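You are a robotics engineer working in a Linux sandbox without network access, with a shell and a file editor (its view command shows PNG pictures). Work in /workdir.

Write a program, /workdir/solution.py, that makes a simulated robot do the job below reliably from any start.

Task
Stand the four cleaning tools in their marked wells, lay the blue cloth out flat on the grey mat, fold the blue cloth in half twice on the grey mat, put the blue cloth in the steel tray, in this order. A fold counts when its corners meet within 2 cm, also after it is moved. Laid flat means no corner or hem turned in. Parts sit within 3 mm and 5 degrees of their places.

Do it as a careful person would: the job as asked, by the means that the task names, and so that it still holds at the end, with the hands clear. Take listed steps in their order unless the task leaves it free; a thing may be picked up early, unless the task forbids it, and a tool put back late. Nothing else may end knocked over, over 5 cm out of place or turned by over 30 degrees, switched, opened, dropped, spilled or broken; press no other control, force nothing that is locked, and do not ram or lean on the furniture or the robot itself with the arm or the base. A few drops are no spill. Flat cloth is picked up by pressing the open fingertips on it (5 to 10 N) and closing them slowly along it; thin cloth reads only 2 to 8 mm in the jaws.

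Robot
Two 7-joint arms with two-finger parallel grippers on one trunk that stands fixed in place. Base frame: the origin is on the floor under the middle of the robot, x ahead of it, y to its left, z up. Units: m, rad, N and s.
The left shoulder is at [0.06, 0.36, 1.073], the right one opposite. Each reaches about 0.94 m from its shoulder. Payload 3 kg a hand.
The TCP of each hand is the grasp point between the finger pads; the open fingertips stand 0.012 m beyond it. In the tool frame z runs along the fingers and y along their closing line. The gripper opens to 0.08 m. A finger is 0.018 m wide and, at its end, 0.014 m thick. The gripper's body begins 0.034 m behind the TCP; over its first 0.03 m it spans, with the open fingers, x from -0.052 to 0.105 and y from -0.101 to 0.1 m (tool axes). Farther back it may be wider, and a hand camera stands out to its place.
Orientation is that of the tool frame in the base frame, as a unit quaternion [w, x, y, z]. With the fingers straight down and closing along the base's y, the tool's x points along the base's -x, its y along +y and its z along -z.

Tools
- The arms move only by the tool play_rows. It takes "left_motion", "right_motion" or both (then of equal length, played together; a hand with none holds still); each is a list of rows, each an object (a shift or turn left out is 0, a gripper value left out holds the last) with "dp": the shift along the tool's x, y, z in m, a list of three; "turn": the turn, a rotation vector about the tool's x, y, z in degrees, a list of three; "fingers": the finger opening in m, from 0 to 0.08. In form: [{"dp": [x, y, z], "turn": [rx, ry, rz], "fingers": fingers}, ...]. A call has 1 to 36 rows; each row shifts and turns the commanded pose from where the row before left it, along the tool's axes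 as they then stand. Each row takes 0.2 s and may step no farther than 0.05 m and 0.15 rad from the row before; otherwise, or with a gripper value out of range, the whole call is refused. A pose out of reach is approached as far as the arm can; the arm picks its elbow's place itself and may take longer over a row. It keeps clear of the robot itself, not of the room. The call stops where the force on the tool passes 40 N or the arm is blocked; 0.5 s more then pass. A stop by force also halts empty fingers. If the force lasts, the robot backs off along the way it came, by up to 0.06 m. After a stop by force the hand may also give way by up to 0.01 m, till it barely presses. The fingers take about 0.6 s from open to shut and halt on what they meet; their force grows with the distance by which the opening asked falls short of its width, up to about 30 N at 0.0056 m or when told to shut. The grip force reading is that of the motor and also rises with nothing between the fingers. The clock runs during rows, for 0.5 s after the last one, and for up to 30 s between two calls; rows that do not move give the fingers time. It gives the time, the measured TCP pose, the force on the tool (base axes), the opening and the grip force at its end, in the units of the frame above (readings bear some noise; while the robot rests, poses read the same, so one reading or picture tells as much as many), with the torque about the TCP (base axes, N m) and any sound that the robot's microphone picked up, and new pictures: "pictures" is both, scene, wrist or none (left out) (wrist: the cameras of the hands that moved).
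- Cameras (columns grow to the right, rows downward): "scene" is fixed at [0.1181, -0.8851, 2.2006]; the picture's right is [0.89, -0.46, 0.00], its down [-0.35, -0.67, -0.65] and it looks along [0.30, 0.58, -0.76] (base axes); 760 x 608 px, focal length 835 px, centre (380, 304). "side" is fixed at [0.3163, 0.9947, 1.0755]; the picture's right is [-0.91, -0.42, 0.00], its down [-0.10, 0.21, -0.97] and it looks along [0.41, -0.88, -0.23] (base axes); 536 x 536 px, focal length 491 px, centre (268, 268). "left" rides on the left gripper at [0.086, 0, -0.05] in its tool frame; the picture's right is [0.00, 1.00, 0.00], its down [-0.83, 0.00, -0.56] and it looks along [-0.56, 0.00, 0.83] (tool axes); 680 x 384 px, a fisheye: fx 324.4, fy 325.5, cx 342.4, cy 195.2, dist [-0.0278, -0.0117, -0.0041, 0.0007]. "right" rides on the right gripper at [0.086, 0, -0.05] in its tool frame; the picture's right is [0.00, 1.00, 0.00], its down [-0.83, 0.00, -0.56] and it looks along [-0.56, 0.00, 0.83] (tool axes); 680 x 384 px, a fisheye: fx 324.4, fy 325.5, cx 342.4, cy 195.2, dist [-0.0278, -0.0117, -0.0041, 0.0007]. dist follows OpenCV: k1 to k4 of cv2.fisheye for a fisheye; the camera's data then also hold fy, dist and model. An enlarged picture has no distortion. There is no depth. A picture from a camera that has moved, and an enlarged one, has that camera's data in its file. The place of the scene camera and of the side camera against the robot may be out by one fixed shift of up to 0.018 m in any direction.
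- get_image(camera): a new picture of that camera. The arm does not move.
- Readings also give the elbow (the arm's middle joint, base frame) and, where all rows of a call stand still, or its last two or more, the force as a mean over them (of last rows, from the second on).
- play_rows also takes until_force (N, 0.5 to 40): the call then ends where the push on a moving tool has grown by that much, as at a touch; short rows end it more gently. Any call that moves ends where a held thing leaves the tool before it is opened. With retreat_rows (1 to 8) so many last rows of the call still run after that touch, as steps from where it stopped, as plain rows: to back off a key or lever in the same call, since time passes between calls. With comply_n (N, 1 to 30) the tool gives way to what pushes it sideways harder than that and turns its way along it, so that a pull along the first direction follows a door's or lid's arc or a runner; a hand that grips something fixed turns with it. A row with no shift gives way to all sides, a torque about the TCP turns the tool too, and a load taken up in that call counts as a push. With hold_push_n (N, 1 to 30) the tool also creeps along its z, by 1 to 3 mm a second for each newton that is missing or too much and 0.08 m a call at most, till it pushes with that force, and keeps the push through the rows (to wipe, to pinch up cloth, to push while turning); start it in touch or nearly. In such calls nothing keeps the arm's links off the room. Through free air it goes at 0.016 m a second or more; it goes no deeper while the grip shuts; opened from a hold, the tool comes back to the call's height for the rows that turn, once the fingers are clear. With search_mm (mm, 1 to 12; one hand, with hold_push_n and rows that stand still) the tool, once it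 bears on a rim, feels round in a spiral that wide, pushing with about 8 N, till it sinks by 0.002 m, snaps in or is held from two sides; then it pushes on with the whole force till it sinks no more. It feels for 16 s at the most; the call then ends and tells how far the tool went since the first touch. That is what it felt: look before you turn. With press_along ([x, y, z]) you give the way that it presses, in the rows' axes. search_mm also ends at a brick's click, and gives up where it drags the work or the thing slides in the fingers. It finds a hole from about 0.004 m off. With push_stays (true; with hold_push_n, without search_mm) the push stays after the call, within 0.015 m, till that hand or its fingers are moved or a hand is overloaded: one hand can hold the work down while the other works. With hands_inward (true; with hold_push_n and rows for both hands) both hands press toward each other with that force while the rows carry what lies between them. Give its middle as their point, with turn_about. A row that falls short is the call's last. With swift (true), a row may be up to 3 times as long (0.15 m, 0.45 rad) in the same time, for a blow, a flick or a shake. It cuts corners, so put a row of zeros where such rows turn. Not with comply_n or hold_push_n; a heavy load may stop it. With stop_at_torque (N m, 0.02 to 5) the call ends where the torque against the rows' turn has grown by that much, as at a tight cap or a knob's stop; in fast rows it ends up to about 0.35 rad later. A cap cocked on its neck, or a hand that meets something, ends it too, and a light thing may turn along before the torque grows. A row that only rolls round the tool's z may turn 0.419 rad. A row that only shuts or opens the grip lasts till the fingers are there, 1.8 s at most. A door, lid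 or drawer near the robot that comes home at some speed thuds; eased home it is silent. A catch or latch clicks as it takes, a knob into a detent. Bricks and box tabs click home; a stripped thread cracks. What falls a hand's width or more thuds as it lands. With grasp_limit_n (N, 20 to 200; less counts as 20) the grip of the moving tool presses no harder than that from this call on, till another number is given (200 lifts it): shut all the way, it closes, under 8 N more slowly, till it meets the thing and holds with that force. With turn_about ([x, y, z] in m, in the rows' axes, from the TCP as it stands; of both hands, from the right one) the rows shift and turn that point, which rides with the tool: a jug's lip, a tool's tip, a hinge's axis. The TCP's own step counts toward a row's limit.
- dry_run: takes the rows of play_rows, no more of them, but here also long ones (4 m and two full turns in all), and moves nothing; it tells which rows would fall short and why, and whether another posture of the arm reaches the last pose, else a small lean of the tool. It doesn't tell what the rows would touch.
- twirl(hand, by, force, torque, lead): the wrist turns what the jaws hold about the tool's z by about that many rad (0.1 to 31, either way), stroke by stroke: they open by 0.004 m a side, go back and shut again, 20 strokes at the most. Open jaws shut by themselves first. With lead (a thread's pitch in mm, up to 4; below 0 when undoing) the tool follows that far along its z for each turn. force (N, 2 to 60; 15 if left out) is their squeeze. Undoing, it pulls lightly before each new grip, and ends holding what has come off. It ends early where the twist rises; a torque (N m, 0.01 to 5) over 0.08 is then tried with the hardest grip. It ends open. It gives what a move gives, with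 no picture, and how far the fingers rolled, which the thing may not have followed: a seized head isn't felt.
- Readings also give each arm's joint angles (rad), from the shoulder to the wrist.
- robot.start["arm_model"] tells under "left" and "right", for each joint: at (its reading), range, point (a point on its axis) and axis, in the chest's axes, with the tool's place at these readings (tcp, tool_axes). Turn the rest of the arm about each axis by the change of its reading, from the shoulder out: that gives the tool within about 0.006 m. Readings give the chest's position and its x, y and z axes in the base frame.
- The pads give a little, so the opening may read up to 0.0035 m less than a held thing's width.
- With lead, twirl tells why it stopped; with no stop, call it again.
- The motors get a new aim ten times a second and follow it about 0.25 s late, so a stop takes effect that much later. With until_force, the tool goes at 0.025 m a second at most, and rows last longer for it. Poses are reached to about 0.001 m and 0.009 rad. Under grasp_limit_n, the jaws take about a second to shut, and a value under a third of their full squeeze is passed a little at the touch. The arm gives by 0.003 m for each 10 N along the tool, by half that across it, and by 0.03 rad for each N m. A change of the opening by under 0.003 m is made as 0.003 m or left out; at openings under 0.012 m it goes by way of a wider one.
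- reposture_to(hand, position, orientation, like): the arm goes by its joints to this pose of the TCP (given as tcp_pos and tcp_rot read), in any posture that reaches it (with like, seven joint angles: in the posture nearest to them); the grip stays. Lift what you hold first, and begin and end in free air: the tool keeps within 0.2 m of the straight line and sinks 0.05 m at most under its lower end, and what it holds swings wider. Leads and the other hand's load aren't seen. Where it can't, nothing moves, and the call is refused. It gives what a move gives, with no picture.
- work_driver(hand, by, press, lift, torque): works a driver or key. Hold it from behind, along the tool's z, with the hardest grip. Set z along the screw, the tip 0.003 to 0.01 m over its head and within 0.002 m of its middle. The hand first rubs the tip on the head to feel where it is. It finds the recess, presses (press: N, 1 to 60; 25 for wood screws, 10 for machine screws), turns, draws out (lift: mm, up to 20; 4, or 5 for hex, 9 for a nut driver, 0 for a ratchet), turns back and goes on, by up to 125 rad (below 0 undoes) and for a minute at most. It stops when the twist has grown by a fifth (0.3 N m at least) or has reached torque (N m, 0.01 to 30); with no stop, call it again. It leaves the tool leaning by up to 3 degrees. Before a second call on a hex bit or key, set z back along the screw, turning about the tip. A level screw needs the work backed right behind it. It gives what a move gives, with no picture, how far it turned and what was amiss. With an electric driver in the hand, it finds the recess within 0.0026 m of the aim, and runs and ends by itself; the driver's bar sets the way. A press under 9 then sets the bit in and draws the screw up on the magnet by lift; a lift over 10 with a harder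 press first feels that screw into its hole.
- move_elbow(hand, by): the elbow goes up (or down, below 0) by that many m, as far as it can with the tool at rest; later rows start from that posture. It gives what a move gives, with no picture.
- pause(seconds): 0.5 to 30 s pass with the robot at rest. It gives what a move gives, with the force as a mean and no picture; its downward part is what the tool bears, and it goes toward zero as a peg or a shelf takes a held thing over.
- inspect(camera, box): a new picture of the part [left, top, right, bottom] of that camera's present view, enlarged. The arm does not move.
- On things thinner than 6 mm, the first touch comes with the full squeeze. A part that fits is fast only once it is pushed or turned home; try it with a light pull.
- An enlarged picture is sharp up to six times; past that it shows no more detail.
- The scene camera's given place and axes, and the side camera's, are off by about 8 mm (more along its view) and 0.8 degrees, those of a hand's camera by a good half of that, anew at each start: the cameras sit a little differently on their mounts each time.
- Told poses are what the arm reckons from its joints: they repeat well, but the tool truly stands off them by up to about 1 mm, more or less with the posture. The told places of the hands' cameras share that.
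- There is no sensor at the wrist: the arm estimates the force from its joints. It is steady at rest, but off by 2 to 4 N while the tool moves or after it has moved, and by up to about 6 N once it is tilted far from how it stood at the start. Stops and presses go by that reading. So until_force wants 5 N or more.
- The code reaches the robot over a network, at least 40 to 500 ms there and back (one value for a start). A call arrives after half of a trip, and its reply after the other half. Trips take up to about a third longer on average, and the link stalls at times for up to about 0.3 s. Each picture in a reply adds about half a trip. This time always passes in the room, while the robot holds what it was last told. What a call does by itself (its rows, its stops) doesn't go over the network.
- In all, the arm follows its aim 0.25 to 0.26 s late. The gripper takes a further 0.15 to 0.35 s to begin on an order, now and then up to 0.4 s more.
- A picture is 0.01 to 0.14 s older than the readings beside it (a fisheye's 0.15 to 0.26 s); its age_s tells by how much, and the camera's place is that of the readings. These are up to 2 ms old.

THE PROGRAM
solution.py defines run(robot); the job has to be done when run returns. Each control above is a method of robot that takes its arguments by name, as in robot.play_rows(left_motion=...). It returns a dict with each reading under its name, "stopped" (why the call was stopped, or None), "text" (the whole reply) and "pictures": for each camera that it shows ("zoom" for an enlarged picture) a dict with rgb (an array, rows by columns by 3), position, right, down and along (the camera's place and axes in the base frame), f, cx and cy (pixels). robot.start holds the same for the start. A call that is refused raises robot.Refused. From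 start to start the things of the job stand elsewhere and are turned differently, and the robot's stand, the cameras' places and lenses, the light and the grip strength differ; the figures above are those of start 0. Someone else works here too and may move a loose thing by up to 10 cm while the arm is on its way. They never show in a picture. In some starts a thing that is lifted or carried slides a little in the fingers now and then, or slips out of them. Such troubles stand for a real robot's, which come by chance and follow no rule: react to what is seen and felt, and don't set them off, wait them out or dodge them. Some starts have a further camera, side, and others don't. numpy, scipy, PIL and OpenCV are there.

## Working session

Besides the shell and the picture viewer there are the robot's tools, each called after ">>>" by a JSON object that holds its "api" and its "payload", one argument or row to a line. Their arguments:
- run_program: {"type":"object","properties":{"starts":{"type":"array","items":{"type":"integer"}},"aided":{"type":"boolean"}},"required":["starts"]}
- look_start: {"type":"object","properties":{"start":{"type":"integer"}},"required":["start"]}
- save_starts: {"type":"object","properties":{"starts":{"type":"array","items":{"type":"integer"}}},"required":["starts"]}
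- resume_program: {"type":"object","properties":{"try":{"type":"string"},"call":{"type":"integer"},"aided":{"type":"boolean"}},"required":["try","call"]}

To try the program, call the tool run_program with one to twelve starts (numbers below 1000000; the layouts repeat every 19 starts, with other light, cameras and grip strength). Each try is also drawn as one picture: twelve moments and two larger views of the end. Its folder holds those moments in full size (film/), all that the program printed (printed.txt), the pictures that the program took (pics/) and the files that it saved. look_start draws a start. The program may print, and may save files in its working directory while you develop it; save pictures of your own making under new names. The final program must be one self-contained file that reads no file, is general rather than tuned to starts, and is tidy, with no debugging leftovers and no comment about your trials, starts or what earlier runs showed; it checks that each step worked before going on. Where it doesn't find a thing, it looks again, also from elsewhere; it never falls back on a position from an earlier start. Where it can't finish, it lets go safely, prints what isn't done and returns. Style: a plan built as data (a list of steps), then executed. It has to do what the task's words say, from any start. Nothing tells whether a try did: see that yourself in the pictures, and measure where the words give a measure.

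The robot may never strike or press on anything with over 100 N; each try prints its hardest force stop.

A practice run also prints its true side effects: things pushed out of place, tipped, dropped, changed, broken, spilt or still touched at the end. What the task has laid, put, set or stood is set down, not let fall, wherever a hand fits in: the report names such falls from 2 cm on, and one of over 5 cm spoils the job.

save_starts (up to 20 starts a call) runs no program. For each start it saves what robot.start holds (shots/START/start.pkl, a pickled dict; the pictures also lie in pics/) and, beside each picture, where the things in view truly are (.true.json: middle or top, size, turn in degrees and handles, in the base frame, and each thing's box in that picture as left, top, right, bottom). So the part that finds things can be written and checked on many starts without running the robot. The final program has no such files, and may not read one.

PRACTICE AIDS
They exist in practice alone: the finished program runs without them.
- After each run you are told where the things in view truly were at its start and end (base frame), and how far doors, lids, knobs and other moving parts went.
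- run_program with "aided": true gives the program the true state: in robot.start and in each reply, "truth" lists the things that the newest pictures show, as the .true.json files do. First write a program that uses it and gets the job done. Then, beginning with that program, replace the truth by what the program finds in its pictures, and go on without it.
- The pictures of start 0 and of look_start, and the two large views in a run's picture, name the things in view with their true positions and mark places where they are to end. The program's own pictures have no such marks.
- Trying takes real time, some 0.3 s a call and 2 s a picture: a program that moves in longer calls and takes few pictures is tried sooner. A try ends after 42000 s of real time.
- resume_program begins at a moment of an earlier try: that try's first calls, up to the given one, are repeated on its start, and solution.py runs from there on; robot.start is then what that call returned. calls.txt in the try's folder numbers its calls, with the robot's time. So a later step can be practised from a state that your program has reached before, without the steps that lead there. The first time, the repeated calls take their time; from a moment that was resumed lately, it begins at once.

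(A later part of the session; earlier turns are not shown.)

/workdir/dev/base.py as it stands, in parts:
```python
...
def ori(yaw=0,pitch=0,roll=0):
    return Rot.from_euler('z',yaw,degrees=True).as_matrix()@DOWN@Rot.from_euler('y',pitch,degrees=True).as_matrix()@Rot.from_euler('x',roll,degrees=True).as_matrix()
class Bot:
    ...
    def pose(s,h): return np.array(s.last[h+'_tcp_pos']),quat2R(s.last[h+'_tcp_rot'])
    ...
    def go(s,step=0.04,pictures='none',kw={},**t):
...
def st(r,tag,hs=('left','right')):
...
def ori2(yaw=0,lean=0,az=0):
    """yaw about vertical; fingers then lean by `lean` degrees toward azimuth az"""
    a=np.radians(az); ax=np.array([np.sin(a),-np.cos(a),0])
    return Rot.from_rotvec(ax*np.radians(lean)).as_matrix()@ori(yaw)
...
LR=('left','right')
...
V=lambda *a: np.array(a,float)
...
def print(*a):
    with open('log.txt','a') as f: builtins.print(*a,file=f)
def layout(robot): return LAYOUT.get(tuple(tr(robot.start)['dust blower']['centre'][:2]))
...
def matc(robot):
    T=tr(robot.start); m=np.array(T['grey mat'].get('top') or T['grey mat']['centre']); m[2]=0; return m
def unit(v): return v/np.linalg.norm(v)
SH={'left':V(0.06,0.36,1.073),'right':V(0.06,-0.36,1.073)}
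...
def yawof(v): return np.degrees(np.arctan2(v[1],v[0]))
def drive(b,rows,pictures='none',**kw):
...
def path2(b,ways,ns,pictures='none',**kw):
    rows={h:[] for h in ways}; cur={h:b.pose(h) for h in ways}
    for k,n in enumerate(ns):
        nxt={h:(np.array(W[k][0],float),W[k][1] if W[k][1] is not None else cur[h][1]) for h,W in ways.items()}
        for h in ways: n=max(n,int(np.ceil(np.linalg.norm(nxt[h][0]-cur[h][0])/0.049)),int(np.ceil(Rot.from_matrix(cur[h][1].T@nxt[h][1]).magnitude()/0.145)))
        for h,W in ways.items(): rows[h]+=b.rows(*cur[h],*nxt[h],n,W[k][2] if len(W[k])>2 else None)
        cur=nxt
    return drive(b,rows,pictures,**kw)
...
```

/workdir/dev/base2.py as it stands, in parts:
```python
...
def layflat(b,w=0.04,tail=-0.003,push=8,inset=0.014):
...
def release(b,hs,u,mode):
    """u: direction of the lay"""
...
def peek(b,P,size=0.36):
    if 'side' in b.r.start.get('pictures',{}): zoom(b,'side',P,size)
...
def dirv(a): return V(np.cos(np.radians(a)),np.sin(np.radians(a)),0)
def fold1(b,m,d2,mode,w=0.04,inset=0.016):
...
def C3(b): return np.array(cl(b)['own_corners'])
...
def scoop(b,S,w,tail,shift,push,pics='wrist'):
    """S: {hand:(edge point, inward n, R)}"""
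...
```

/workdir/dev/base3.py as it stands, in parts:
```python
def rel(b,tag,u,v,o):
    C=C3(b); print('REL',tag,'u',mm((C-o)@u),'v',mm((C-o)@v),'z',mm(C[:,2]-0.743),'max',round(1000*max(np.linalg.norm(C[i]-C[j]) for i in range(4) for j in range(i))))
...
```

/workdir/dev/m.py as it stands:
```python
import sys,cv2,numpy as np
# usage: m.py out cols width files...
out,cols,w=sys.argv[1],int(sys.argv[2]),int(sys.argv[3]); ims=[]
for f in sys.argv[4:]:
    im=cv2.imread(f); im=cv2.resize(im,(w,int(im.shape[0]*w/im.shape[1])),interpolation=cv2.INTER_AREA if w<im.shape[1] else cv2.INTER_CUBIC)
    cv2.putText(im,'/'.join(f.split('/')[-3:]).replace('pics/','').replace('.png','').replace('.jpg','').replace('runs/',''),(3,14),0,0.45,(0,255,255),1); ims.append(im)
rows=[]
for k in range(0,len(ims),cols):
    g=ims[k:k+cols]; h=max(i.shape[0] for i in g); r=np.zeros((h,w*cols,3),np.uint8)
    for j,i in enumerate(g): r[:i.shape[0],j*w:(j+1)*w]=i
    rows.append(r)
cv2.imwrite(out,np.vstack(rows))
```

>>> {"api": "run_program", "payload": {
  "starts": [0,3,2,4,5,12,14,18,7,8,9,11],
  "aided": true
}}

```text
start 0: the program ran to its end; ended at 72 s after 31 calls; force stops 0; side effects: none; picture: runs/015_start0/film.png
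truly, at the start (base frame, m): dust blower middle [0.562, 0.526, 0.797], turned 94.0 degrees; dropper bottle middle [0.863, 0.533, 0.785], turned 16.0 degrees; swab tube middle [0.635, 0.5, 0.789], turned -106.0 degrees; lens brush middle [0.76, 0.489, 0.791], turned -67.0 degrees; blue cloth middle [0.635, -0.203, 0.746], its own corners [[0.568, -0.313, 0.741], [0.723, -0.351, 0.741], [0.626, -0.121, 0.749], [0.561, -0.05, 0.741]], 51% lying open; grey mat top [0.718, 0.165, 0.742], turned -90.0 degrees; steel tray top [0.863, -0.16, 0.744], turned -90.0 degrees
truly, at the end (base frame, m): dust blower middle [0.562, 0.526, 0.797], turned 94.0 degrees; dropper bottle middle [0.863, 0.533, 0.785], turned 16.0 degrees; swab tube middle [0.635, 0.5, 0.789], turned -106.0 degrees; lens brush middle [0.76, 0.489, 0.791], turned -67.0 degrees; blue cloth middle [0.674, 0.142, 0.745], its own corners [[0.789, 0.034, 0.745], [0.79, 0.052, 0.751], [0.667, 0.295, 0.759], [0.658, 0.274, 0.754]], 52% lying open; grey mat top [0.718, 0.165, 0.742], turned -90.0 degrees; steel tray top [0.863, -0.16, 0.744], turned -90.0 degrees; steel tray middle [0.863, -0.16, 0.752], turned -90.0 degrees

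start 3: the program ran to its end; ended at 64 s after 32 calls; force stops 4, the hardest at 52 N; side effects: none; picture: runs/015_start3/film.png
truly, at the start (base frame, m): dust blower middle [0.575, 0.518, 0.797], turned 129.0 degrees; dropper bottle middle [0.842, 0.517, 0.785], turned 152.0 degrees; swab tube middle [0.763, 0.512, 0.789], turned -84.0 degrees; lens brush middle [0.635, 0.493, 0.791], turned -96.0 degrees; blue cloth middle [0.601, -0.191, 0.746], its own corners [[0.514, -0.286, 0.741], [0.659, -0.353, 0.741], [0.609, -0.109, 0.749], [0.559, -0.026, 0.741]], 51% lying open; grey mat top [0.718, 0.165, 0.742], turned -90.0 degrees; steel tray top [0.863, -0.16, 0.744], turned -90.0 degrees; steel tray middle [0.863, -0.16, 0.752], turned -90.0 degrees
truly, at the end (base frame, m): dust blower middle [0.575, 0.518, 0.797], turned 129.0 degrees; dropper bottle middle [0.842, 0.517, 0.785], turned 152.0 degrees; swab tube middle [0.763, 0.512, 0.789], turned -84.0 degrees; lens brush middle [0.635, 0.493, 0.791], turned -96.0 degrees; blue cloth middle [0.712, 0.036, 0.752], its own corners [[0.562, 0.012, 0.744], [0.798, 0.097, 0.763], [0.753, -0.011, 0.742], [0.732, 0.056, 0.751]], 38% lying open; grey mat top [0.718, 0.165, 0.742], turned -90.0 degrees; steel tray top [0.863, -0.16, 0.744], turned -90.0 degrees; steel tray middle [0.863, -0.16, 0.752], turned -90.0 degrees; leaflet middle [1.028, 0.242, 0.873], turned -82.0 degrees

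start 2: the program ran to its end; ended at 75 s after 28 calls; force stops 0; side effects: none; picture: runs/015_start2/film.png
truly, at the start (base frame, m): dust blower middle [0.591, 0.404, 0.797], turned 59.0 degrees; dropper bottle middle [0.826, 0.402, 0.785], turned -64.0 degrees; swab tube middle [0.75, 0.365, 0.789], turned -91.0 degrees; lens brush middle [0.688, 0.413, 0.791], turned -91.0 degrees; blue cloth middle [0.591, -0.299, 0.746], its own corners [[0.503, -0.394, 0.741], [0.647, -0.462, 0.741], [0.598, -0.218, 0.75], [0.55, -0.134, 0.741]], 50% lying open; grey mat top [0.718, 0.065, 0.742], turned -90.0 degrees; steel tray top [0.863, -0.26, 0.744], turned -90.0 degrees
truly, at the end (base frame, m): dust blower middle [0.591, 0.404, 0.797], turned 59.0 degrees; dropper bottle middle [0.826, 0.402, 0.785], turned -64.0 degrees; swab tube middle [0.75, 0.365, 0.789], turned -91.0 degrees; lens brush middle [0.688, 0.413, 0.791], turned -91.0 degrees; blue cloth middle [0.607, -0.295, 0.745], its own corners [[0.491, -0.398, 0.741], [0.636, -0.462, 0.741], [0.669, -0.222, 0.741], [0.522, -0.139, 0.741]], 72% lying open; grey mat top [0.718, 0.065, 0.742], turned -90.0 degrees; steel tray top [0.863, -0.26, 0.744], turned -90.0 degrees; steel tray middle [0.863, -0.26, 0.752], turned -90.0 degrees

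start 4: the program ran to its end; ended at 63 s after 29 calls; force stops 0; side effects: none; picture: runs/015_start4/film.png
truly, at the start (base frame, m): dust blower middle [0.569, 0.405, 0.797], turned 84.0 degrees; dropper bottle middle [0.563, 0.329, 0.785], turned 33.0 degrees; swab tube middle [0.782, 0.365, 0.789], turned -86.0 degrees; lens brush middle [0.655, 0.413, 0.791], turned -71.0 degrees; blue cloth middle [0.621, -0.301, 0.746], its own corners [[0.561, -0.415, 0.741], [0.718, -0.443, 0.741], [0.607, -0.22, 0.749], [0.539, -0.152, 0.741]], 51% lying open; grey mat top [0.718, 0.065, 0.742], turned -90.0 degrees; steel tray top [0.863, -0.26, 0.744], turned -90.0 degrees; thumb nut middle [0.718, 0.598, 0.746], turned 90.0 degrees; thumb nut middle [0.788, 0.598, 0.746], turned 90.0 degrees
truly, at the end (base frame, m): dust blower middle [0.569, 0.405, 0.797], turned 84.0 degrees; dropper bottle middle [0.563, 0.329, 0.785], turned 33.0 degrees; swab tube middle [0.782, 0.365, 0.789], turned -86.0 degrees; lens brush middle [0.655, 0.413, 0.791], turned -71.0 degrees; blue cloth middle [0.631, -0.291, 0.745], its own corners [[0.541, -0.424, 0.744], [0.701, -0.447, 0.741], [0.676, -0.205, 0.741], [0.508, -0.154, 0.741]], 74% lying open; grey mat top [0.718, 0.065, 0.742], turned -90.0 degrees; steel tray top [0.863, -0.26, 0.744], turned -90.0 degrees; steel tray middle [0.863, -0.26, 0.752], turned -90.0 degrees

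start 5: the program ran to its end; ended at 122 s after 55 calls; force stops 0; side effects: none; picture: runs/015_start5/film.png
truly, at the start (base frame, m): dust blower middle [0.397, 0.436, 0.797], turned -87.0 degrees; dropper bottle middle [0.774, 0.473, 0.785], turned 68.0 degrees; swab tube middle [0.562, 0.49, 0.789], turned -58.0 degrees; lens brush middle [0.464, 0.42, 0.791], turned -97.0 degrees; blue cloth middle [0.434, -0.216, 0.746], its own corners [[0.363, -0.328, 0.741], [0.521, -0.365, 0.741], [0.426, -0.135, 0.749], [0.362, -0.062, 0.741]], 51% lying open; grey mat top [0.568, 0.115, 0.742], turned -90.0 degrees; steel tray top [0.713, -0.21, 0.744], turned -90.0 degrees; steel tray middle [0.713, -0.21, 0.752], turned -90.0 degrees
truly, at the end (base frame, m): dust blower middle [0.397, 0.436, 0.797], turned -87.0 degrees; dropper bottle middle [0.774, 0.473, 0.785], turned 68.0 degrees; swab tube middle [0.562, 0.49, 0.789], turned -58.0 degrees; lens brush middle [0.464, 0.42, 0.791], turned -97.0 degrees; blue cloth middle [0.484, -0.219, 0.751], its own corners [[0.589, -0.333, 0.748], [0.584, -0.203, 0.741], [0.542, -0.176, 0.743], [0.473, -0.102, 0.75]], 42% lying open; grey mat top [0.568, 0.115, 0.742], turned -90.0 degrees; steel tray top [0.713, -0.21, 0.744], turned -90.0 degrees; steel tray middle [0.713, -0.21, 0.752], turned -90.0 degrees; thumb nut middle [0.568, 0.648, 0.746], turned 90.0 degrees; thumb nut middle [0.638, 0.648, 0.746], turned 90.0 degrees

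start 12: the program ran to its end; ended at 122 s after 53 calls; force stops 1, the hardest at 40 N; side effects: none; picture: runs/015_start12/film.png
truly, at the start (base frame, m): dust blower middle [0.453, 0.434, 0.797], turned -16.0 degrees; dropper bottle middle [0.854, 0.445, 0.785], turned -27.0 degrees; swab tube middle [0.583, 0.458, 0.789], turned -114.0 degrees; lens brush middle [0.531, 0.45, 0.791], turned -123.0 degrees; blue cloth middle [0.454, -0.252, 0.746], its own corners [[0.364, -0.344, 0.741], [0.505, -0.417, 0.741], [0.465, -0.172, 0.749], [0.418, -0.086, 0.741]], 51% lying open; grey mat top [0.568, 0.115, 0.742], turned -90.0 degrees; steel tray top [0.713, -0.21, 0.744], turned -90.0 degrees; steel tray middle [0.713, -0.21, 0.752], turned -90.0 degrees; thumb nut middle [0.568, 0.648, 0.746], turned 90.0 degrees; thumb nut middle [0.638, 0.648, 0.746], turned 90.0 degrees
truly, at the end (base frame, m): dust blower middle [0.453, 0.434, 0.797], turned -16.0 degrees; dropper bottle middle [0.854, 0.445, 0.785], turned -27.0 degrees; swab tube middle [0.583, 0.458, 0.789], turned -114.0 degrees; lens brush middle [0.531, 0.45, 0.791], turned -123.0 degrees; blue cloth middle [0.551, 0.105, 0.748], its own corners [[0.608, 0.144, 0.743], [0.61, 0.132, 0.743], [0.608, 0.185, 0.743], [0.576, 0.189, 0.753]], 26% lying open; grey mat top [0.568, 0.115, 0.742], turned -90.0 degrees; steel tray top [0.713, -0.21, 0.744], turned -90.0 degrees; steel tray middle [0.713, -0.21, 0.752], turned -90.0 degrees; thumb nut middle [0.568, 0.648, 0.746], turned 90.0 degrees; thumb nut middle [0.638, 0.648, 0.746], turned 90.0 degrees

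start 14: the program ran to its end; ended at 117 s after 48 calls; force stops 0; side effects: none; picture: runs/015_start14/film.png
truly, at the start (base frame, m): dust blower middle [0.789, 0.495, 0.797], turned -8.0 degrees; dropper bottle middle [0.702, 0.55, 0.785], turned 155.0 degrees; swab tube middle [0.646, 0.509, 0.789], turned -107.0 degrees; lens brush middle [0.524, 0.487, 0.791], turned -70.0 degrees; blue cloth middle [0.539, -0.182, 0.746], its own corners [[0.468, -0.293, 0.741], [0.624, -0.333, 0.741], [0.533, -0.1, 0.749], [0.469, -0.028, 0.741]], 51% lying open; grey mat top [0.618, 0.165, 0.742], turned -90.0 degrees; steel tray top [0.763, -0.16, 0.744], turned -90.0 degrees; thumb nut middle [0.618, 0.698, 0.746], turned 90.0 degrees; thumb nut middle [0.688, 0.698, 0.746], turned 90.0 degrees; steel tray middle [0.763, -0.16, 0.752], turned -90.0 degrees; thumb nut middle [0.758, 0.698, 0.746], turned 90.0 degrees
truly, at the end (base frame, m): dust blower middle [0.789, 0.495, 0.797], turned -8.0 degrees; dropper bottle middle [0.702, 0.55, 0.785], turned 155.0 degrees; swab tube middle [0.646, 0.509, 0.789], turned -107.0 degrees; lens brush middle [0.524, 0.487, 0.791], turned -70.0 degrees; blue cloth middle [0.75, -0.149, 0.75], its own corners [[0.679, -0.084, 0.751], [0.758, -0.059, 0.76], [0.732, -0.063, 0.745], [0.668, -0.105, 0.77]], 31% lying open; grey mat top [0.618, 0.165, 0.742], turned -90.0 degrees; steel tray top [0.763, -0.16, 0.744], turned -90.0 degrees; steel tray middle [0.763, -0.16, 0.752], turned -90.0 degrees; thumb nut middle [0.618, 0.698, 0.746], turned 90.0 degrees; thumb nut middle [0.688, 0.698, 0.746], turned 90.0 degrees

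start 18: the program ran to its end; ended at 114 s after 51 calls; force stops 1, the hardest at 45 N; side effects: none; picture: runs/015_start18/film.png
truly, at the start (base frame, m): dust blower middle [0.717, 0.352, 0.797], turned -40.0 degrees; dropper bottle middle [0.74, 0.433, 0.785], turned 156.0 degrees; swab tube middle [0.602, 0.435, 0.789], turned -95.0 degrees; lens brush middle [0.535, 0.392, 0.791], turned -89.0 degrees; blue cloth middle [0.418, -0.266, 0.746], its own corners [[0.351, -0.378, 0.741], [0.507, -0.414, 0.741], [0.409, -0.185, 0.749], [0.344, -0.113, 0.741]], 51% lying open; grey mat top [0.568, 0.065, 0.742], turned -90.0 degrees; steel tray top [0.713, -0.26, 0.744], turned -90.0 degrees; steel tray middle [0.713, -0.26, 0.752], turned -90.0 degrees; thumb nut middle [0.568, 0.598, 0.746], turned 90.0 degrees
truly, at the end (base frame, m): dust blower middle [0.717, 0.352, 0.797], turned -40.0 degrees; dropper bottle middle [0.74, 0.433, 0.785], turned 156.0 degrees; swab tube middle [0.602, 0.435, 0.789], turned -95.0 degrees; lens brush middle [0.535, 0.392, 0.791], turned -89.0 degrees; blue cloth middle [0.568, -0.27, 0.745], its own corners [[0.604, -0.407, 0.741], [0.604, -0.408, 0.741], [0.599, -0.135, 0.741], [0.581, -0.135, 0.741]], 29% lying open; grey mat top [0.568, 0.065, 0.742], turned -90.0 degrees; steel tray top [0.713, -0.26, 0.744], turned -90.0 degrees; steel tray middle [0.713, -0.26, 0.752], turned -90.0 degrees; leaflet middle [0.893, 0.114, 0.873], turned -89.0 degrees

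start 7: the program ran to its end; ended at 106 s after 42 calls; force stops 0; side effects: none; picture: runs/015_start7/film.png
truly, at the start (base frame, m): dust blower middle [0.524, 0.376, 0.797], turned -86.0 degrees; dropper bottle middle [0.614, 0.437, 0.785], turned 36.0 degrees; swab tube middle [0.744, 0.397, 0.789], turned -72.0 degrees; lens brush middle [0.681, 0.405, 0.791], turned -58.0 degrees; blue cloth middle [0.537, -0.288, 0.746], its own corners [[0.483, -0.405, 0.741], [0.641, -0.425, 0.741], [0.52, -0.208, 0.749], [0.447, -0.144, 0.741]], 51% lying open; grey mat top [0.618, 0.065, 0.742], turned -90.0 degrees; steel tray top [0.763, -0.26, 0.744], turned -90.0 degrees; steel tray middle [0.763, -0.26, 0.752], turned -90.0 degrees
truly, at the end (base frame, m): dust blower middle [0.524, 0.376, 0.797], turned -86.0 degrees; dropper bottle middle [0.614, 0.437, 0.785], turned 36.0 degrees; swab tube middle [0.744, 0.397, 0.789], turned -72.0 degrees; lens brush middle [0.681, 0.405, 0.791], turned -58.0 degrees; blue cloth middle [0.649, -0.008, 0.746], its own corners [[0.731, -0.01, 0.743], [0.737, -0.01, 0.743], [0.743, -0.014, 0.743], [0.729, 0.006, 0.759]], 28% lying open; grey mat top [0.618, 0.065, 0.742], turned -90.0 degrees; steel tray top [0.763, -0.26, 0.744], turned -90.0 degrees; thumb nut middle [0.618, 0.598, 0.746], turned 90.0 degrees; thumb nut middle [0.688, 0.598, 0.746], turned 90.0 degrees; leaflet middle [0.941, 0.214, 0.873], turned -82.0 degrees

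start 8: the program ran to its end; ended at 108 s after 45 calls; force stops 0; side effects: none; picture: runs/015_start8/film.png
truly, at the start (base frame, m): dust blower middle [0.487, 0.431, 0.797], turned 128.0 degrees; dropper bottle middle [0.734, 0.407, 0.785], turned 43.0 degrees; swab tube middle [0.601, 0.435, 0.789], turned -103.0 degrees; lens brush middle [0.631, 0.381, 0.791], turned -92.0 degrees; blue cloth middle [0.497, -0.282, 0.746], its own corners [[0.449, -0.404, 0.741], [0.609, -0.413, 0.741], [0.475, -0.204, 0.749], [0.398, -0.144, 0.741]], 51% lying open; grey mat top [0.618, 0.065, 0.742], turned -90.0 degrees; steel tray top [0.763, -0.26, 0.744], turned -90.0 degrees; thumb nut middle [0.618, 0.598, 0.746], turned 90.0 degrees; steel tray middle [0.763, -0.26, 0.752], turned -90.0 degrees; thumb nut middle [0.688, 0.598, 0.746], turned 90.0 degrees; thumb nut middle [0.758, 0.598, 0.746], turned 90.0 degrees
truly, at the end (base frame, m): dust blower middle [0.487, 0.431, 0.797], turned 128.0 degrees; dropper bottle middle [0.734, 0.407, 0.785], turned 43.0 degrees; swab tube middle [0.601, 0.435, 0.789], turned -103.0 degrees; lens brush middle [0.631, 0.381, 0.791], turned -92.0 degrees; blue cloth middle [0.647, -0.009, 0.746], its own corners [[0.739, -0.011, 0.743], [0.737, -0.013, 0.744], [0.735, -0.009, 0.755], [0.728, -0.001, 0.76]], 26% lying open; grey mat top [0.618, 0.065, 0.742], turned -90.0 degrees; steel tray top [0.763, -0.26, 0.744], turned -90.0 degrees; thumb nut middle [0.618, 0.598, 0.746], turned 90.0 degrees; thumb nut middle [0.688, 0.598, 0.746], turned 90.0 degrees

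start 9: the program ran to its end; ended at 102 s after 43 calls; force stops 0; side effects: none; picture: runs/015_start9/film.png
truly, at the start (base frame, m): dust blower middle [0.561, 0.563, 0.797], turned -99.0 degrees; dropper bottle middle [0.784, 0.497, 0.785], turned -113.0 degrees; swab tube middle [0.84, 0.432, 0.789], turned -56.0 degrees; lens brush middle [0.601, 0.491, 0.791], turned -64.0 degrees; blue cloth middle [0.548, -0.184, 0.746], its own corners [[0.459, -0.277, 0.741], [0.601, -0.348, 0.741], [0.558, -0.103, 0.749], [0.511, -0.019, 0.741]], 51% lying open; grey mat top [0.668, 0.165, 0.742], turned -90.0 degrees; steel tray top [0.813, -0.16, 0.744], turned -90.0 degrees; steel tray middle [0.813, -0.16, 0.752], turned -90.0 degrees; thumb nut middle [0.668, 0.698, 0.746], turned 90.0 degrees
truly, at the end (base frame, m): dust blower middle [0.561, 0.563, 0.797], turned -99.0 degrees; dropper bottle middle [0.784, 0.497, 0.785], turned -113.0 degrees; swab tube middle [0.84, 0.432, 0.789], turned -56.0 degrees; lens brush middle [0.601, 0.491, 0.791], turned -64.0 degrees; blue cloth middle [0.7, 0.096, 0.746], its own corners [[0.793, 0.097, 0.743], [0.789, 0.092, 0.743], [0.794, 0.101, 0.751], [0.783, 0.106, 0.757]], 28% lying open; grey mat top [0.668, 0.165, 0.742], turned -90.0 degrees; steel tray top [0.813, -0.16, 0.744], turned -90.0 degrees; thumb nut middle [0.668, 0.698, 0.746], turned 90.0 degrees; thumb nut middle [0.738, 0.698, 0.746], turned 90.0 degrees; steel tray middle [0.813, -0.16, 0.752], turned -90.0 degrees; thumb nut middle [0.808, 0.698, 0.746], turned 90.0 degrees

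start 11: the program ran to its end; ended at 98 s after 44 calls; force stops 0; side effects: none; picture: runs/015_start11/film.png
truly, at the start (base frame, m): dust blower middle [0.499, 0.408, 0.797], turned 115.0 degrees; dropper bottle middle [0.567, 0.418, 0.785], turned 75.0 degrees; swab tube middle [0.844, 0.401, 0.789], turned -60.0 degrees; lens brush middle [0.719, 0.486, 0.791], turned -106.0 degrees; blue cloth middle [0.551, -0.213, 0.746], its own corners [[0.476, -0.318, 0.741], [0.627, -0.367, 0.741], [0.552, -0.127, 0.746], [0.489, -0.054, 0.743]], 51% lying open; grey mat top [0.668, 0.115, 0.742], turned -90.0 degrees; steel tray top [0.813, -0.21, 0.744], turned -90.0 degrees; steel tray middle [0.813, -0.21, 0.752], turned -90.0 degrees; thumb nut middle [0.668, 0.648, 0.746], turned 90.0 degrees; thumb nut middle [0.738, 0.648, 0.746], turned 90.0 degrees
truly, at the end (base frame, m): dust blower middle [0.499, 0.408, 0.797], turned 115.0 degrees; dropper bottle middle [0.567, 0.418, 0.785], turned 75.0 degrees; swab tube middle [0.844, 0.401, 0.789], turned -60.0 degrees; lens brush middle [0.719, 0.486, 0.791], turned -106.0 degrees; blue cloth middle [0.698, 0.056, 0.75], its own corners [[0.793, 0.043, 0.743], [0.787, 0.041, 0.744], [0.793, 0.026, 0.761], [0.765, 0.046, 0.764]], 27% lying open; grey mat top [0.668, 0.115, 0.742], turned -90.0 degrees; steel tray top [0.813, -0.21, 0.744], turned -90.0 degrees; thumb nut middle [0.668, 0.648, 0.746], turned 90.0 degrees; thumb nut middle [0.738, 0.648, 0.746], turned 90.0 degrees; leaflet middle [0.985, 0.222, 0.873], turned -93.0 degrees; steel tray middle [0.813, -0.21, 0.752], turned -90.0 degrees
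```

```bash
cd /workdir; cat > dev/lg.sh <<'EOF'
#!/bin/bash
# lg.sh run pattern starts...
r=$1; p=$2; shift 2
for s in "$@"; do echo "== $s"; grep -hE "$p" runs/${r}_start$s/log.txt | sed -E 's/ open 0.*//; s/, / /g' | cut -c1-${W:-120}; done
EOF
chmod +x dev/lg.sh; dev/lg.sh 015 '^(var|PINCH|GAPS|CRASH)' 0 3 2 4; grep -A1 "FLAT:" runs/015_start{0,3}/log.txt | grep cloth | sed 's/.*]]//' ; dev/lg.sh 015 '^(var|REL|CRASH)' 14 12 7 8 9 11; python dev/m.py /tmp/a.png 3 400 $(for s in 7 8 9 11; do ls runs/015_start$s/pics/*zoom.png | tail -3; done)
```

```text
== 0
var ('A' 0.003)
PINCH 0 0.04 -0.003 8 {'left': 0.0027 'right': 0.0027}
GAPS FLAT 01 (259 259) 32 (264 264) max 380 380 z [0.743 0.748 0.743 0.743]
PINCH 0 0.04 -0.02 8 {'left': 0.0023 'right': 0.0023}
GAPS FOLD1 01 (18 19) 32 (23 23) max 288 288 z [0.745 0.751 0.759 0.754]
== 3
var ('A' 0.004)
PINCH 0 0.04 -0.003 8 {'left': 0.0033 'right': 0.0102}
GAPS FLAT 01 (251 252) 32 (70 71) max 251 252 z [0.744 0.763 0.742 0.751]
PINCH 0 0.04 -0.02 8 {'left': 0.004 'right': 0.0036}
GAPS FOLD1 01 (251 252) 32 (70 71) max 251 252 z [0.744 0.763 0.742 0.751]
== 2
var ('A' 0.005)
PINCH 0 0.04 -0.003 8 {'left': 0.0042 'right': 0.0054}
GAPS FLAT 01 (160 160) 32 (158 158) max 347 347 z [0.742 0.741 0.741 0.741]
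PINCH 0 0.04 -0.02 8 {'left': 0.0053 'right': 0.0057}
GAPS FOLD1 01 (158 158) 32 (169 169) max 343 343 z [0.741 0.741 0.741 0.741]
== 4
var ('A' 0.007)
PINCH 0 0.04 -0.003 8 {'left': 0.0073 'right': 0.0079}
GAPS FLAT 01 (164 164) 32 (158 158) max 347 347 z [0.744 0.741 0.741 0.741]
PINCH 0 0.04 -0.02 8 {'left': 0.0075 'right': 0.0068}
GAPS FOLD1 01 (162 162) 32 (176 176) max 351 351 z [0.744 0.741 0.741 0.741]
 0.97 0.755
 0.38 0.772
== 14
var ('B' 0.04)
REL before u [0 0 3 -3] v [-138 -138 137 138] z [1 2 5 4] max 276
REL closed u [-3 -2 1 -11] v [-130 -121 120 123] z [2 3 2 2] max 253
REL hang u [-49 -12 -13 -75] v [-22 -23 18 41] z [-2 15 14 5] max 90
REL laid u [25 57 65 -17] v [69 68 77 113] z [0 0 0 10] max 90
REL free u [24 56 65 -18] v [68 68 78 112] z [0 0 0 10] max 90
REL in u [-84 -5 -33 -95] v [76 101 97 54] z [8 17 2 28] max 102
REL TRAY u [-84 -5 -31 -95] v [76 101 97 55] z [8 17 2 27] max 102
== 12
var ('B' 0.05)
REL before u [0 0 3 -3] v [-137 -138 137 138] z [1 2 4 3] max 276
REL closed u [24 25 40 27] v [-114 -112 116 124] z [1 2 0 2] max 238
REL hang u [24 25 40 27] v [-114 -112 116 124] z [1 2 0 2] max 238
REL laid u [96 92 118 92] v [18 6 49 71] z [0 0 0 10] max 66
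REL free u [95 91 115 89] v [26 15 62 81] z [0 0 0 10] max 67
REL in u [-105 -103 -105 -137] v [354 342 395 399] z [0 0 0 10] max 67
REL TRAY u [-105 -103 -105 -137] v [354 342 395 399] z [0 0 0 10] max 67
== 7
var ('E' 0.04 0.016 0.016 'push' 0)
REL before u [-2 2 6 -6] v [-272 -275 0 0] z [0 0 14 13] max 276
REL closed u [-1 2 -20 -7] v [-269 -273 -33 -29] z [0 0 15 5] max 244
REL top u [-2 2 -21 -7] v [-270 -274 -136 -132] z [0 0 105 92] max 174
REL down u [-2 2 -6 7] v [-271 -274 -235 -231] z [0 0 31 18] max 51
REL FOLD2 u [-2 2 4 8] v [-270 -274 -281 -257] z [0 0 0 16] max 29
== 8
var ('E' 0.04 0.035 0.014 'push' 0)
REL before u [1 -1 2 -2] v [-275 -276 0 0] z [4 4 8 6] max 277
REL closed u [1 -1 -2 -3] v [-276 -277 -28 -30] z [4 5 9 2] max 249
REL top u [1 -1 -1 -1] v [-276 -277 -131 -132] z [4 5 98 91] max 173
REL down u [1 -1 -2 -2] v [-277 -277 -234 -236] z [3 4 25 17] max 48
REL FOLD2 u [1 -1 0 1] v [-277 -277 -273 -262] z [0 1 12 17] max 23
== 9
var ('E' 0.04 0.016 0.016 'push' 0.006)
REL before u [3 -3 3 -3] v [-275 -277 0 0] z [0 1 4 4] max 277
REL closed u [6 -1 0 -8] v [-273 -275 -28 -31] z [0 1 7 1] max 247
REL top u [6 0 -3 -7] v [-274 -275 -128 -128] z [0 1 92 84] max 174
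REL down u [6 1 5 1] v [-275 -276 -238 -238] z [0 1 24 16] max 45
REL FOLD2 u [7 1 11 6] v [-275 -276 -273 -262] z [0 0 8 14] max 21
== 11
var ('E' 0.032 0.035 0.014 'free' 0.005)
REL before u [2 -2 8 -8] v [-275 -274 1 -1] z [0 3 17 12] max 276
REL closed u [6 1 -13 -3] v [-272 -269 -22 -24] z [0 3 22 7] max 252
REL top u [6 1 -12 -21] v [-272 -269 -133 -135] z [0 3 116 99] max 182
REL down u [6 1 2 -6] v [-274 -271 -242 -239] z [0 2 46 33] max 56
REL FOLD2 u [6 1 -6 -11] v [-274 -271 -286 -252] z [0 1 18 21] max 35
```

View /tmp/a.png

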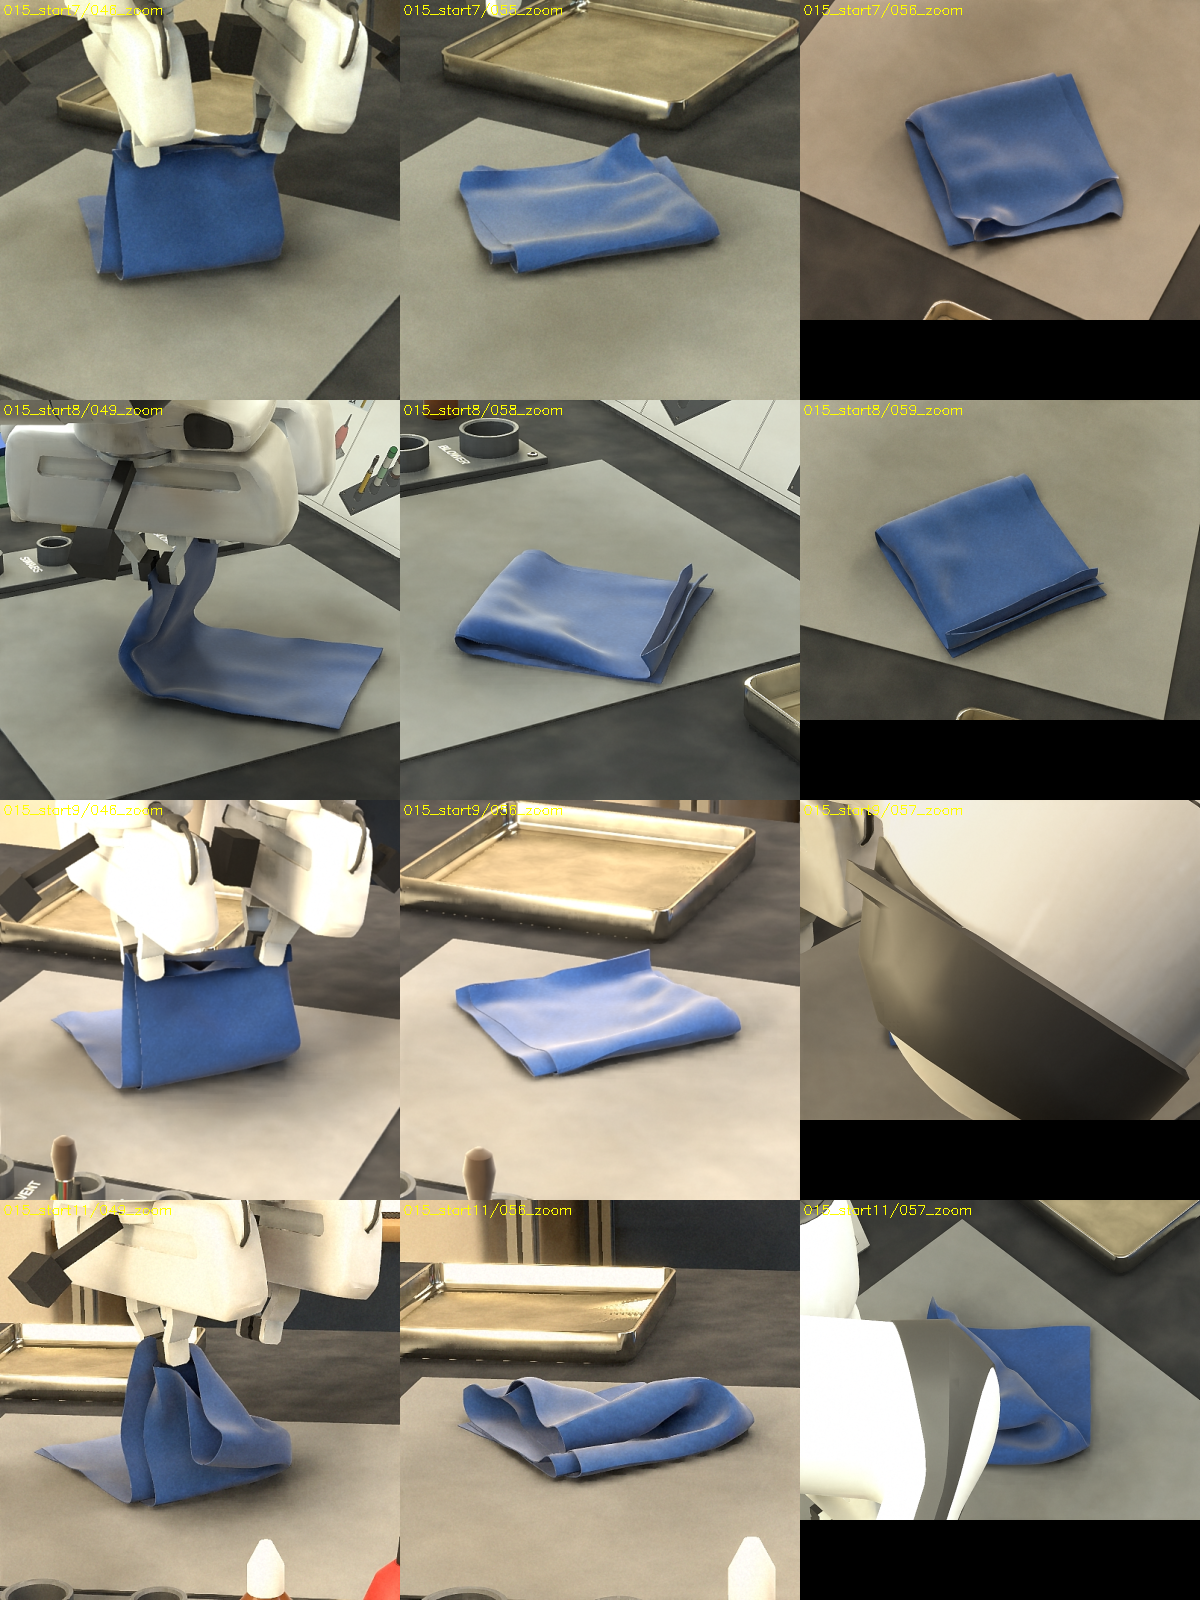

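```bash
cd /workdir; cat >> dev/base3.py <<'EOF'
def hairpin(b,m,w,ik,il,rel_mode,roll=2.5):
    C=C3(b); A=(C[0]+C[1])/2; B=(C[2]+C[3])/2; v=unit((B-A)*V(1,1,0)); u=np.array([v[1],-v[0],0]); d2=yawof(u)
    K=C[[3,2]][np.argmax(C[[3,2]]@v)]*V(1,1,0); o=B*V(1,1,0); K=K+((o-K)@u)*u
    rr=lambda R,r: Rot.from_rotvec(np.radians(r)*V(np.sin(np.radians(d2-90)),-np.cos(np.radians(d2-90)),0)).as_matrix()@R
    R0={'right':ori2(d2,12,d2),'left':ori2(d2-180,4,d2+180)}
    S={'right':(K-(0.134-il)*u,-v,rr(R0['right'],roll)),'left':(K-ik*u,-v,rr(R0['left'],roll))}
    b.go(right=(S['right'][0]+0.9*Z-0.06*u-0.1*Y,S['right'][2]),left=(S['left'][0]+0.9*Z+0.05*Y,S['left'][2]))
    st(b.go(**{h:(S[h][0]+0.82*Z,S[h][2],w) for h in LR},pictures='wrist'),'over'); rel(b,'before',u,v,o)
    st(scoop(b,S,w,-0.005,0.5,8),'scoop'); rel(b,'closed',u,v,o)
    e=w-0.005; P={h:b.pose(h)[0]*V(1,1,0) for h in LR}; Lh=0.276-e; r=0.138-e
    def way(pts,ns,pics='none',du=0): return path2(b,{h:[(P[h]+a*v+(0.03+du)*u+(0.7548+z)*Z,R0[h]) for a,z in pts] for h in LR},ns,pics)
    t=-0.02   # where the free end touches down
    st(way([(-0.02,0.06),(-0.05,0.17),(t+0.035,Lh+0.025)],[3,4,5],'wrist'),'hang'); rel(b,'hang',u,v,o); peek(b,o-0.04*u+0.86*Z,0.4)
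    st(way([(t+0.03,Lh+0.008),(t-0.02,Lh-0.014),(t-0.14,r+0.012)],[2,4,7],'wrist'),'leg1'); rel(b,'leg1',u,v,o); peek(b,o-0.069*v-0.04*u+0.8*Z,0.3)
    C=C3(b); K0=(C[0]+C[1])/2*V(1,1,0); a0=(K0-P['left'])@v; du=(K0-(C[2]+C[3])/2)@u; a1=a0-e+0.008
    st(way([(a1-r*(1-np.cos(x)),0.016+0.85*r*np.sin(x)) for x in np.radians([80,60,40,20,0])],[2]*5,'wrist',du),'down'); rel(b,'down',u,v,o)
    release(b,LR,v,rel_mode); rel(b,'FOLD2',u,v,o); Q=K0-0.069*v-0.069*u
    b.go(left=(Q+V(-0.1,0.3,1.0),ori(-90)),right=(Q+V(-0.1,-0.15,1.02),ori(135))); peek(b,Q+0.76*Z,0.25)
    return Q,u,v
def drag(b,m,Q,u,v,off,zc,w=0.04):
    d2=yawof(u); T=m+V(0.145,-0.325,0); h='right'
    far=np.linalg.norm((T-SH[h])[:2]); lean=0 if far<0.74 else 10 if far<0.8 else 18
    P=Q-0.066*v+off*u; R=lambda turn: ori2(d2+180+turn,lean,d2+turn)
    b.go(right=(P+0.86*Z,R(0),w),pictures='wrist')
    Rs=Rot.from_rotvec(np.radians(2.5)*V(np.sin(np.radians(d2+90)),-np.cos(np.radians(d2+90)),0)).as_matrix()@R(0)
    st(scoop(b,{h:(P,v,Rs)},w,-0.008,0.5,8),'scoop3',[h]); rel(b,'closed3',u,v,Q)
    p0=b.pose(h)[0]*V(1,1,0); a0=yawof(p0-Q); r=np.linalg.norm(p0-Q); a1=-80 if abs(off)<0.01 else (-85 if off<0 else -60)
    P1=T+(r+0.005)*dirv(a1); W=[]
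    if zc:
        c1=p0+0.1*dirv(a0+(10 if off>-0.01 else 35)); c2=P1-0.16*dirv(a1-5); c=Q.copy(); N=24
        for t in np.linspace(0,1,N+1)[1:]:
            q=(1-t)**3*p0+3*t*(1-t)**2*c1+3*t*t*(1-t)*c2+t**3*P1; c=q-0.07*unit(q-c); a=yawof(q-c)
            z=0.763+(zc-0.763)*min(1,t/0.2,(1-t)/0.16); W.append((q+z*Z,R(a-a0)))
        st(path2(b,{h:W[:10]},[1]*10,'wrist'),'mid',[h]); rel(b,'mid',u,v,Q)
        st(path2(b,{h:W[10:17]},[1]*7,'wrist'),'rim',[h]); rel(b,'rim',X,Y,T); peek(b,W[16][0]-0.04*Z+0.04*Y,0.3)
        st(path2(b,{h:W[17:]},[1]*7,'wrist'),'in',[h])
    else:
        Lh=0.108
        st(path2(b,{h:[(p0+0.80*Z+0.01*v,None),(p0+(0.757+Lh+0.04)*Z+0.06*v,None)]},[3,7],'wrist'),'hang3',[h]); rel(b,'hang3',u,v,b.pose(h)[0]); peek(b,b.pose(h)[0]-0.06*Z,0.3)
        for back,hh in [(Lh+0.035,Lh+0.04),(Lh+0.025,Lh+0.005),(Lh-0.01,Lh-0.015),(0.03,0.028),(0,0.005)]:
            W.append((P1-back*dirv(a1)+(0.758+hh)*Z,R(a1-a0)))
        st(path2(b,{h:W},[10,2,3,8,3],'wrist'),'in',[h])
    rel(b,'in',X,Y,T)
    drive(b,{h:[{'fingers':0.03}]}); path2(b,{h:[(b.pose(h)[0]+0.05*Z,None),(T+V(-0.1,0,0.95),None)]},[3,5],'wrist'); rel(b,'TRAY',X,Y,T); peek(b,T+0.75*Z,0.3)
EOF
cat dev/base.py dev/base2.py dev/base3.py > solution.py; cat >> solution.py <<'EOF'
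@guard
def run(robot):
    b=Bot(robot); L=layout(robot); m=matc(robot)
    var={7:(.035,'free',0,.80),8:(.035,'push',0,.83),9:(.035,'free',0,0),11:(.025,'push',0,.80),5:(.025,'free',0,.83),12:(.025,'push',0,0),
         14:(.035,'free',-.052,.80),18:(.035,'push',-.052,.82),15:(.025,'free',-.052,.80),17:(.025,'push',-.052,.82),16:(.035,'free',.04,.81),1:(.035,'push',.04,.81)}[L]; print('var',var)
    if not layflat(b): return
    if not fold1(b,m,45,'pivot'): return
    Q,u,v=hairpin(b,m,0.04,var[0],0.014,var[1])
    drag(b,m,Q,u,v,var[2],var[3])
EOF
python -c "import ast;ast.parse(open('solution.py').read())"
```

```text
(no output)
```

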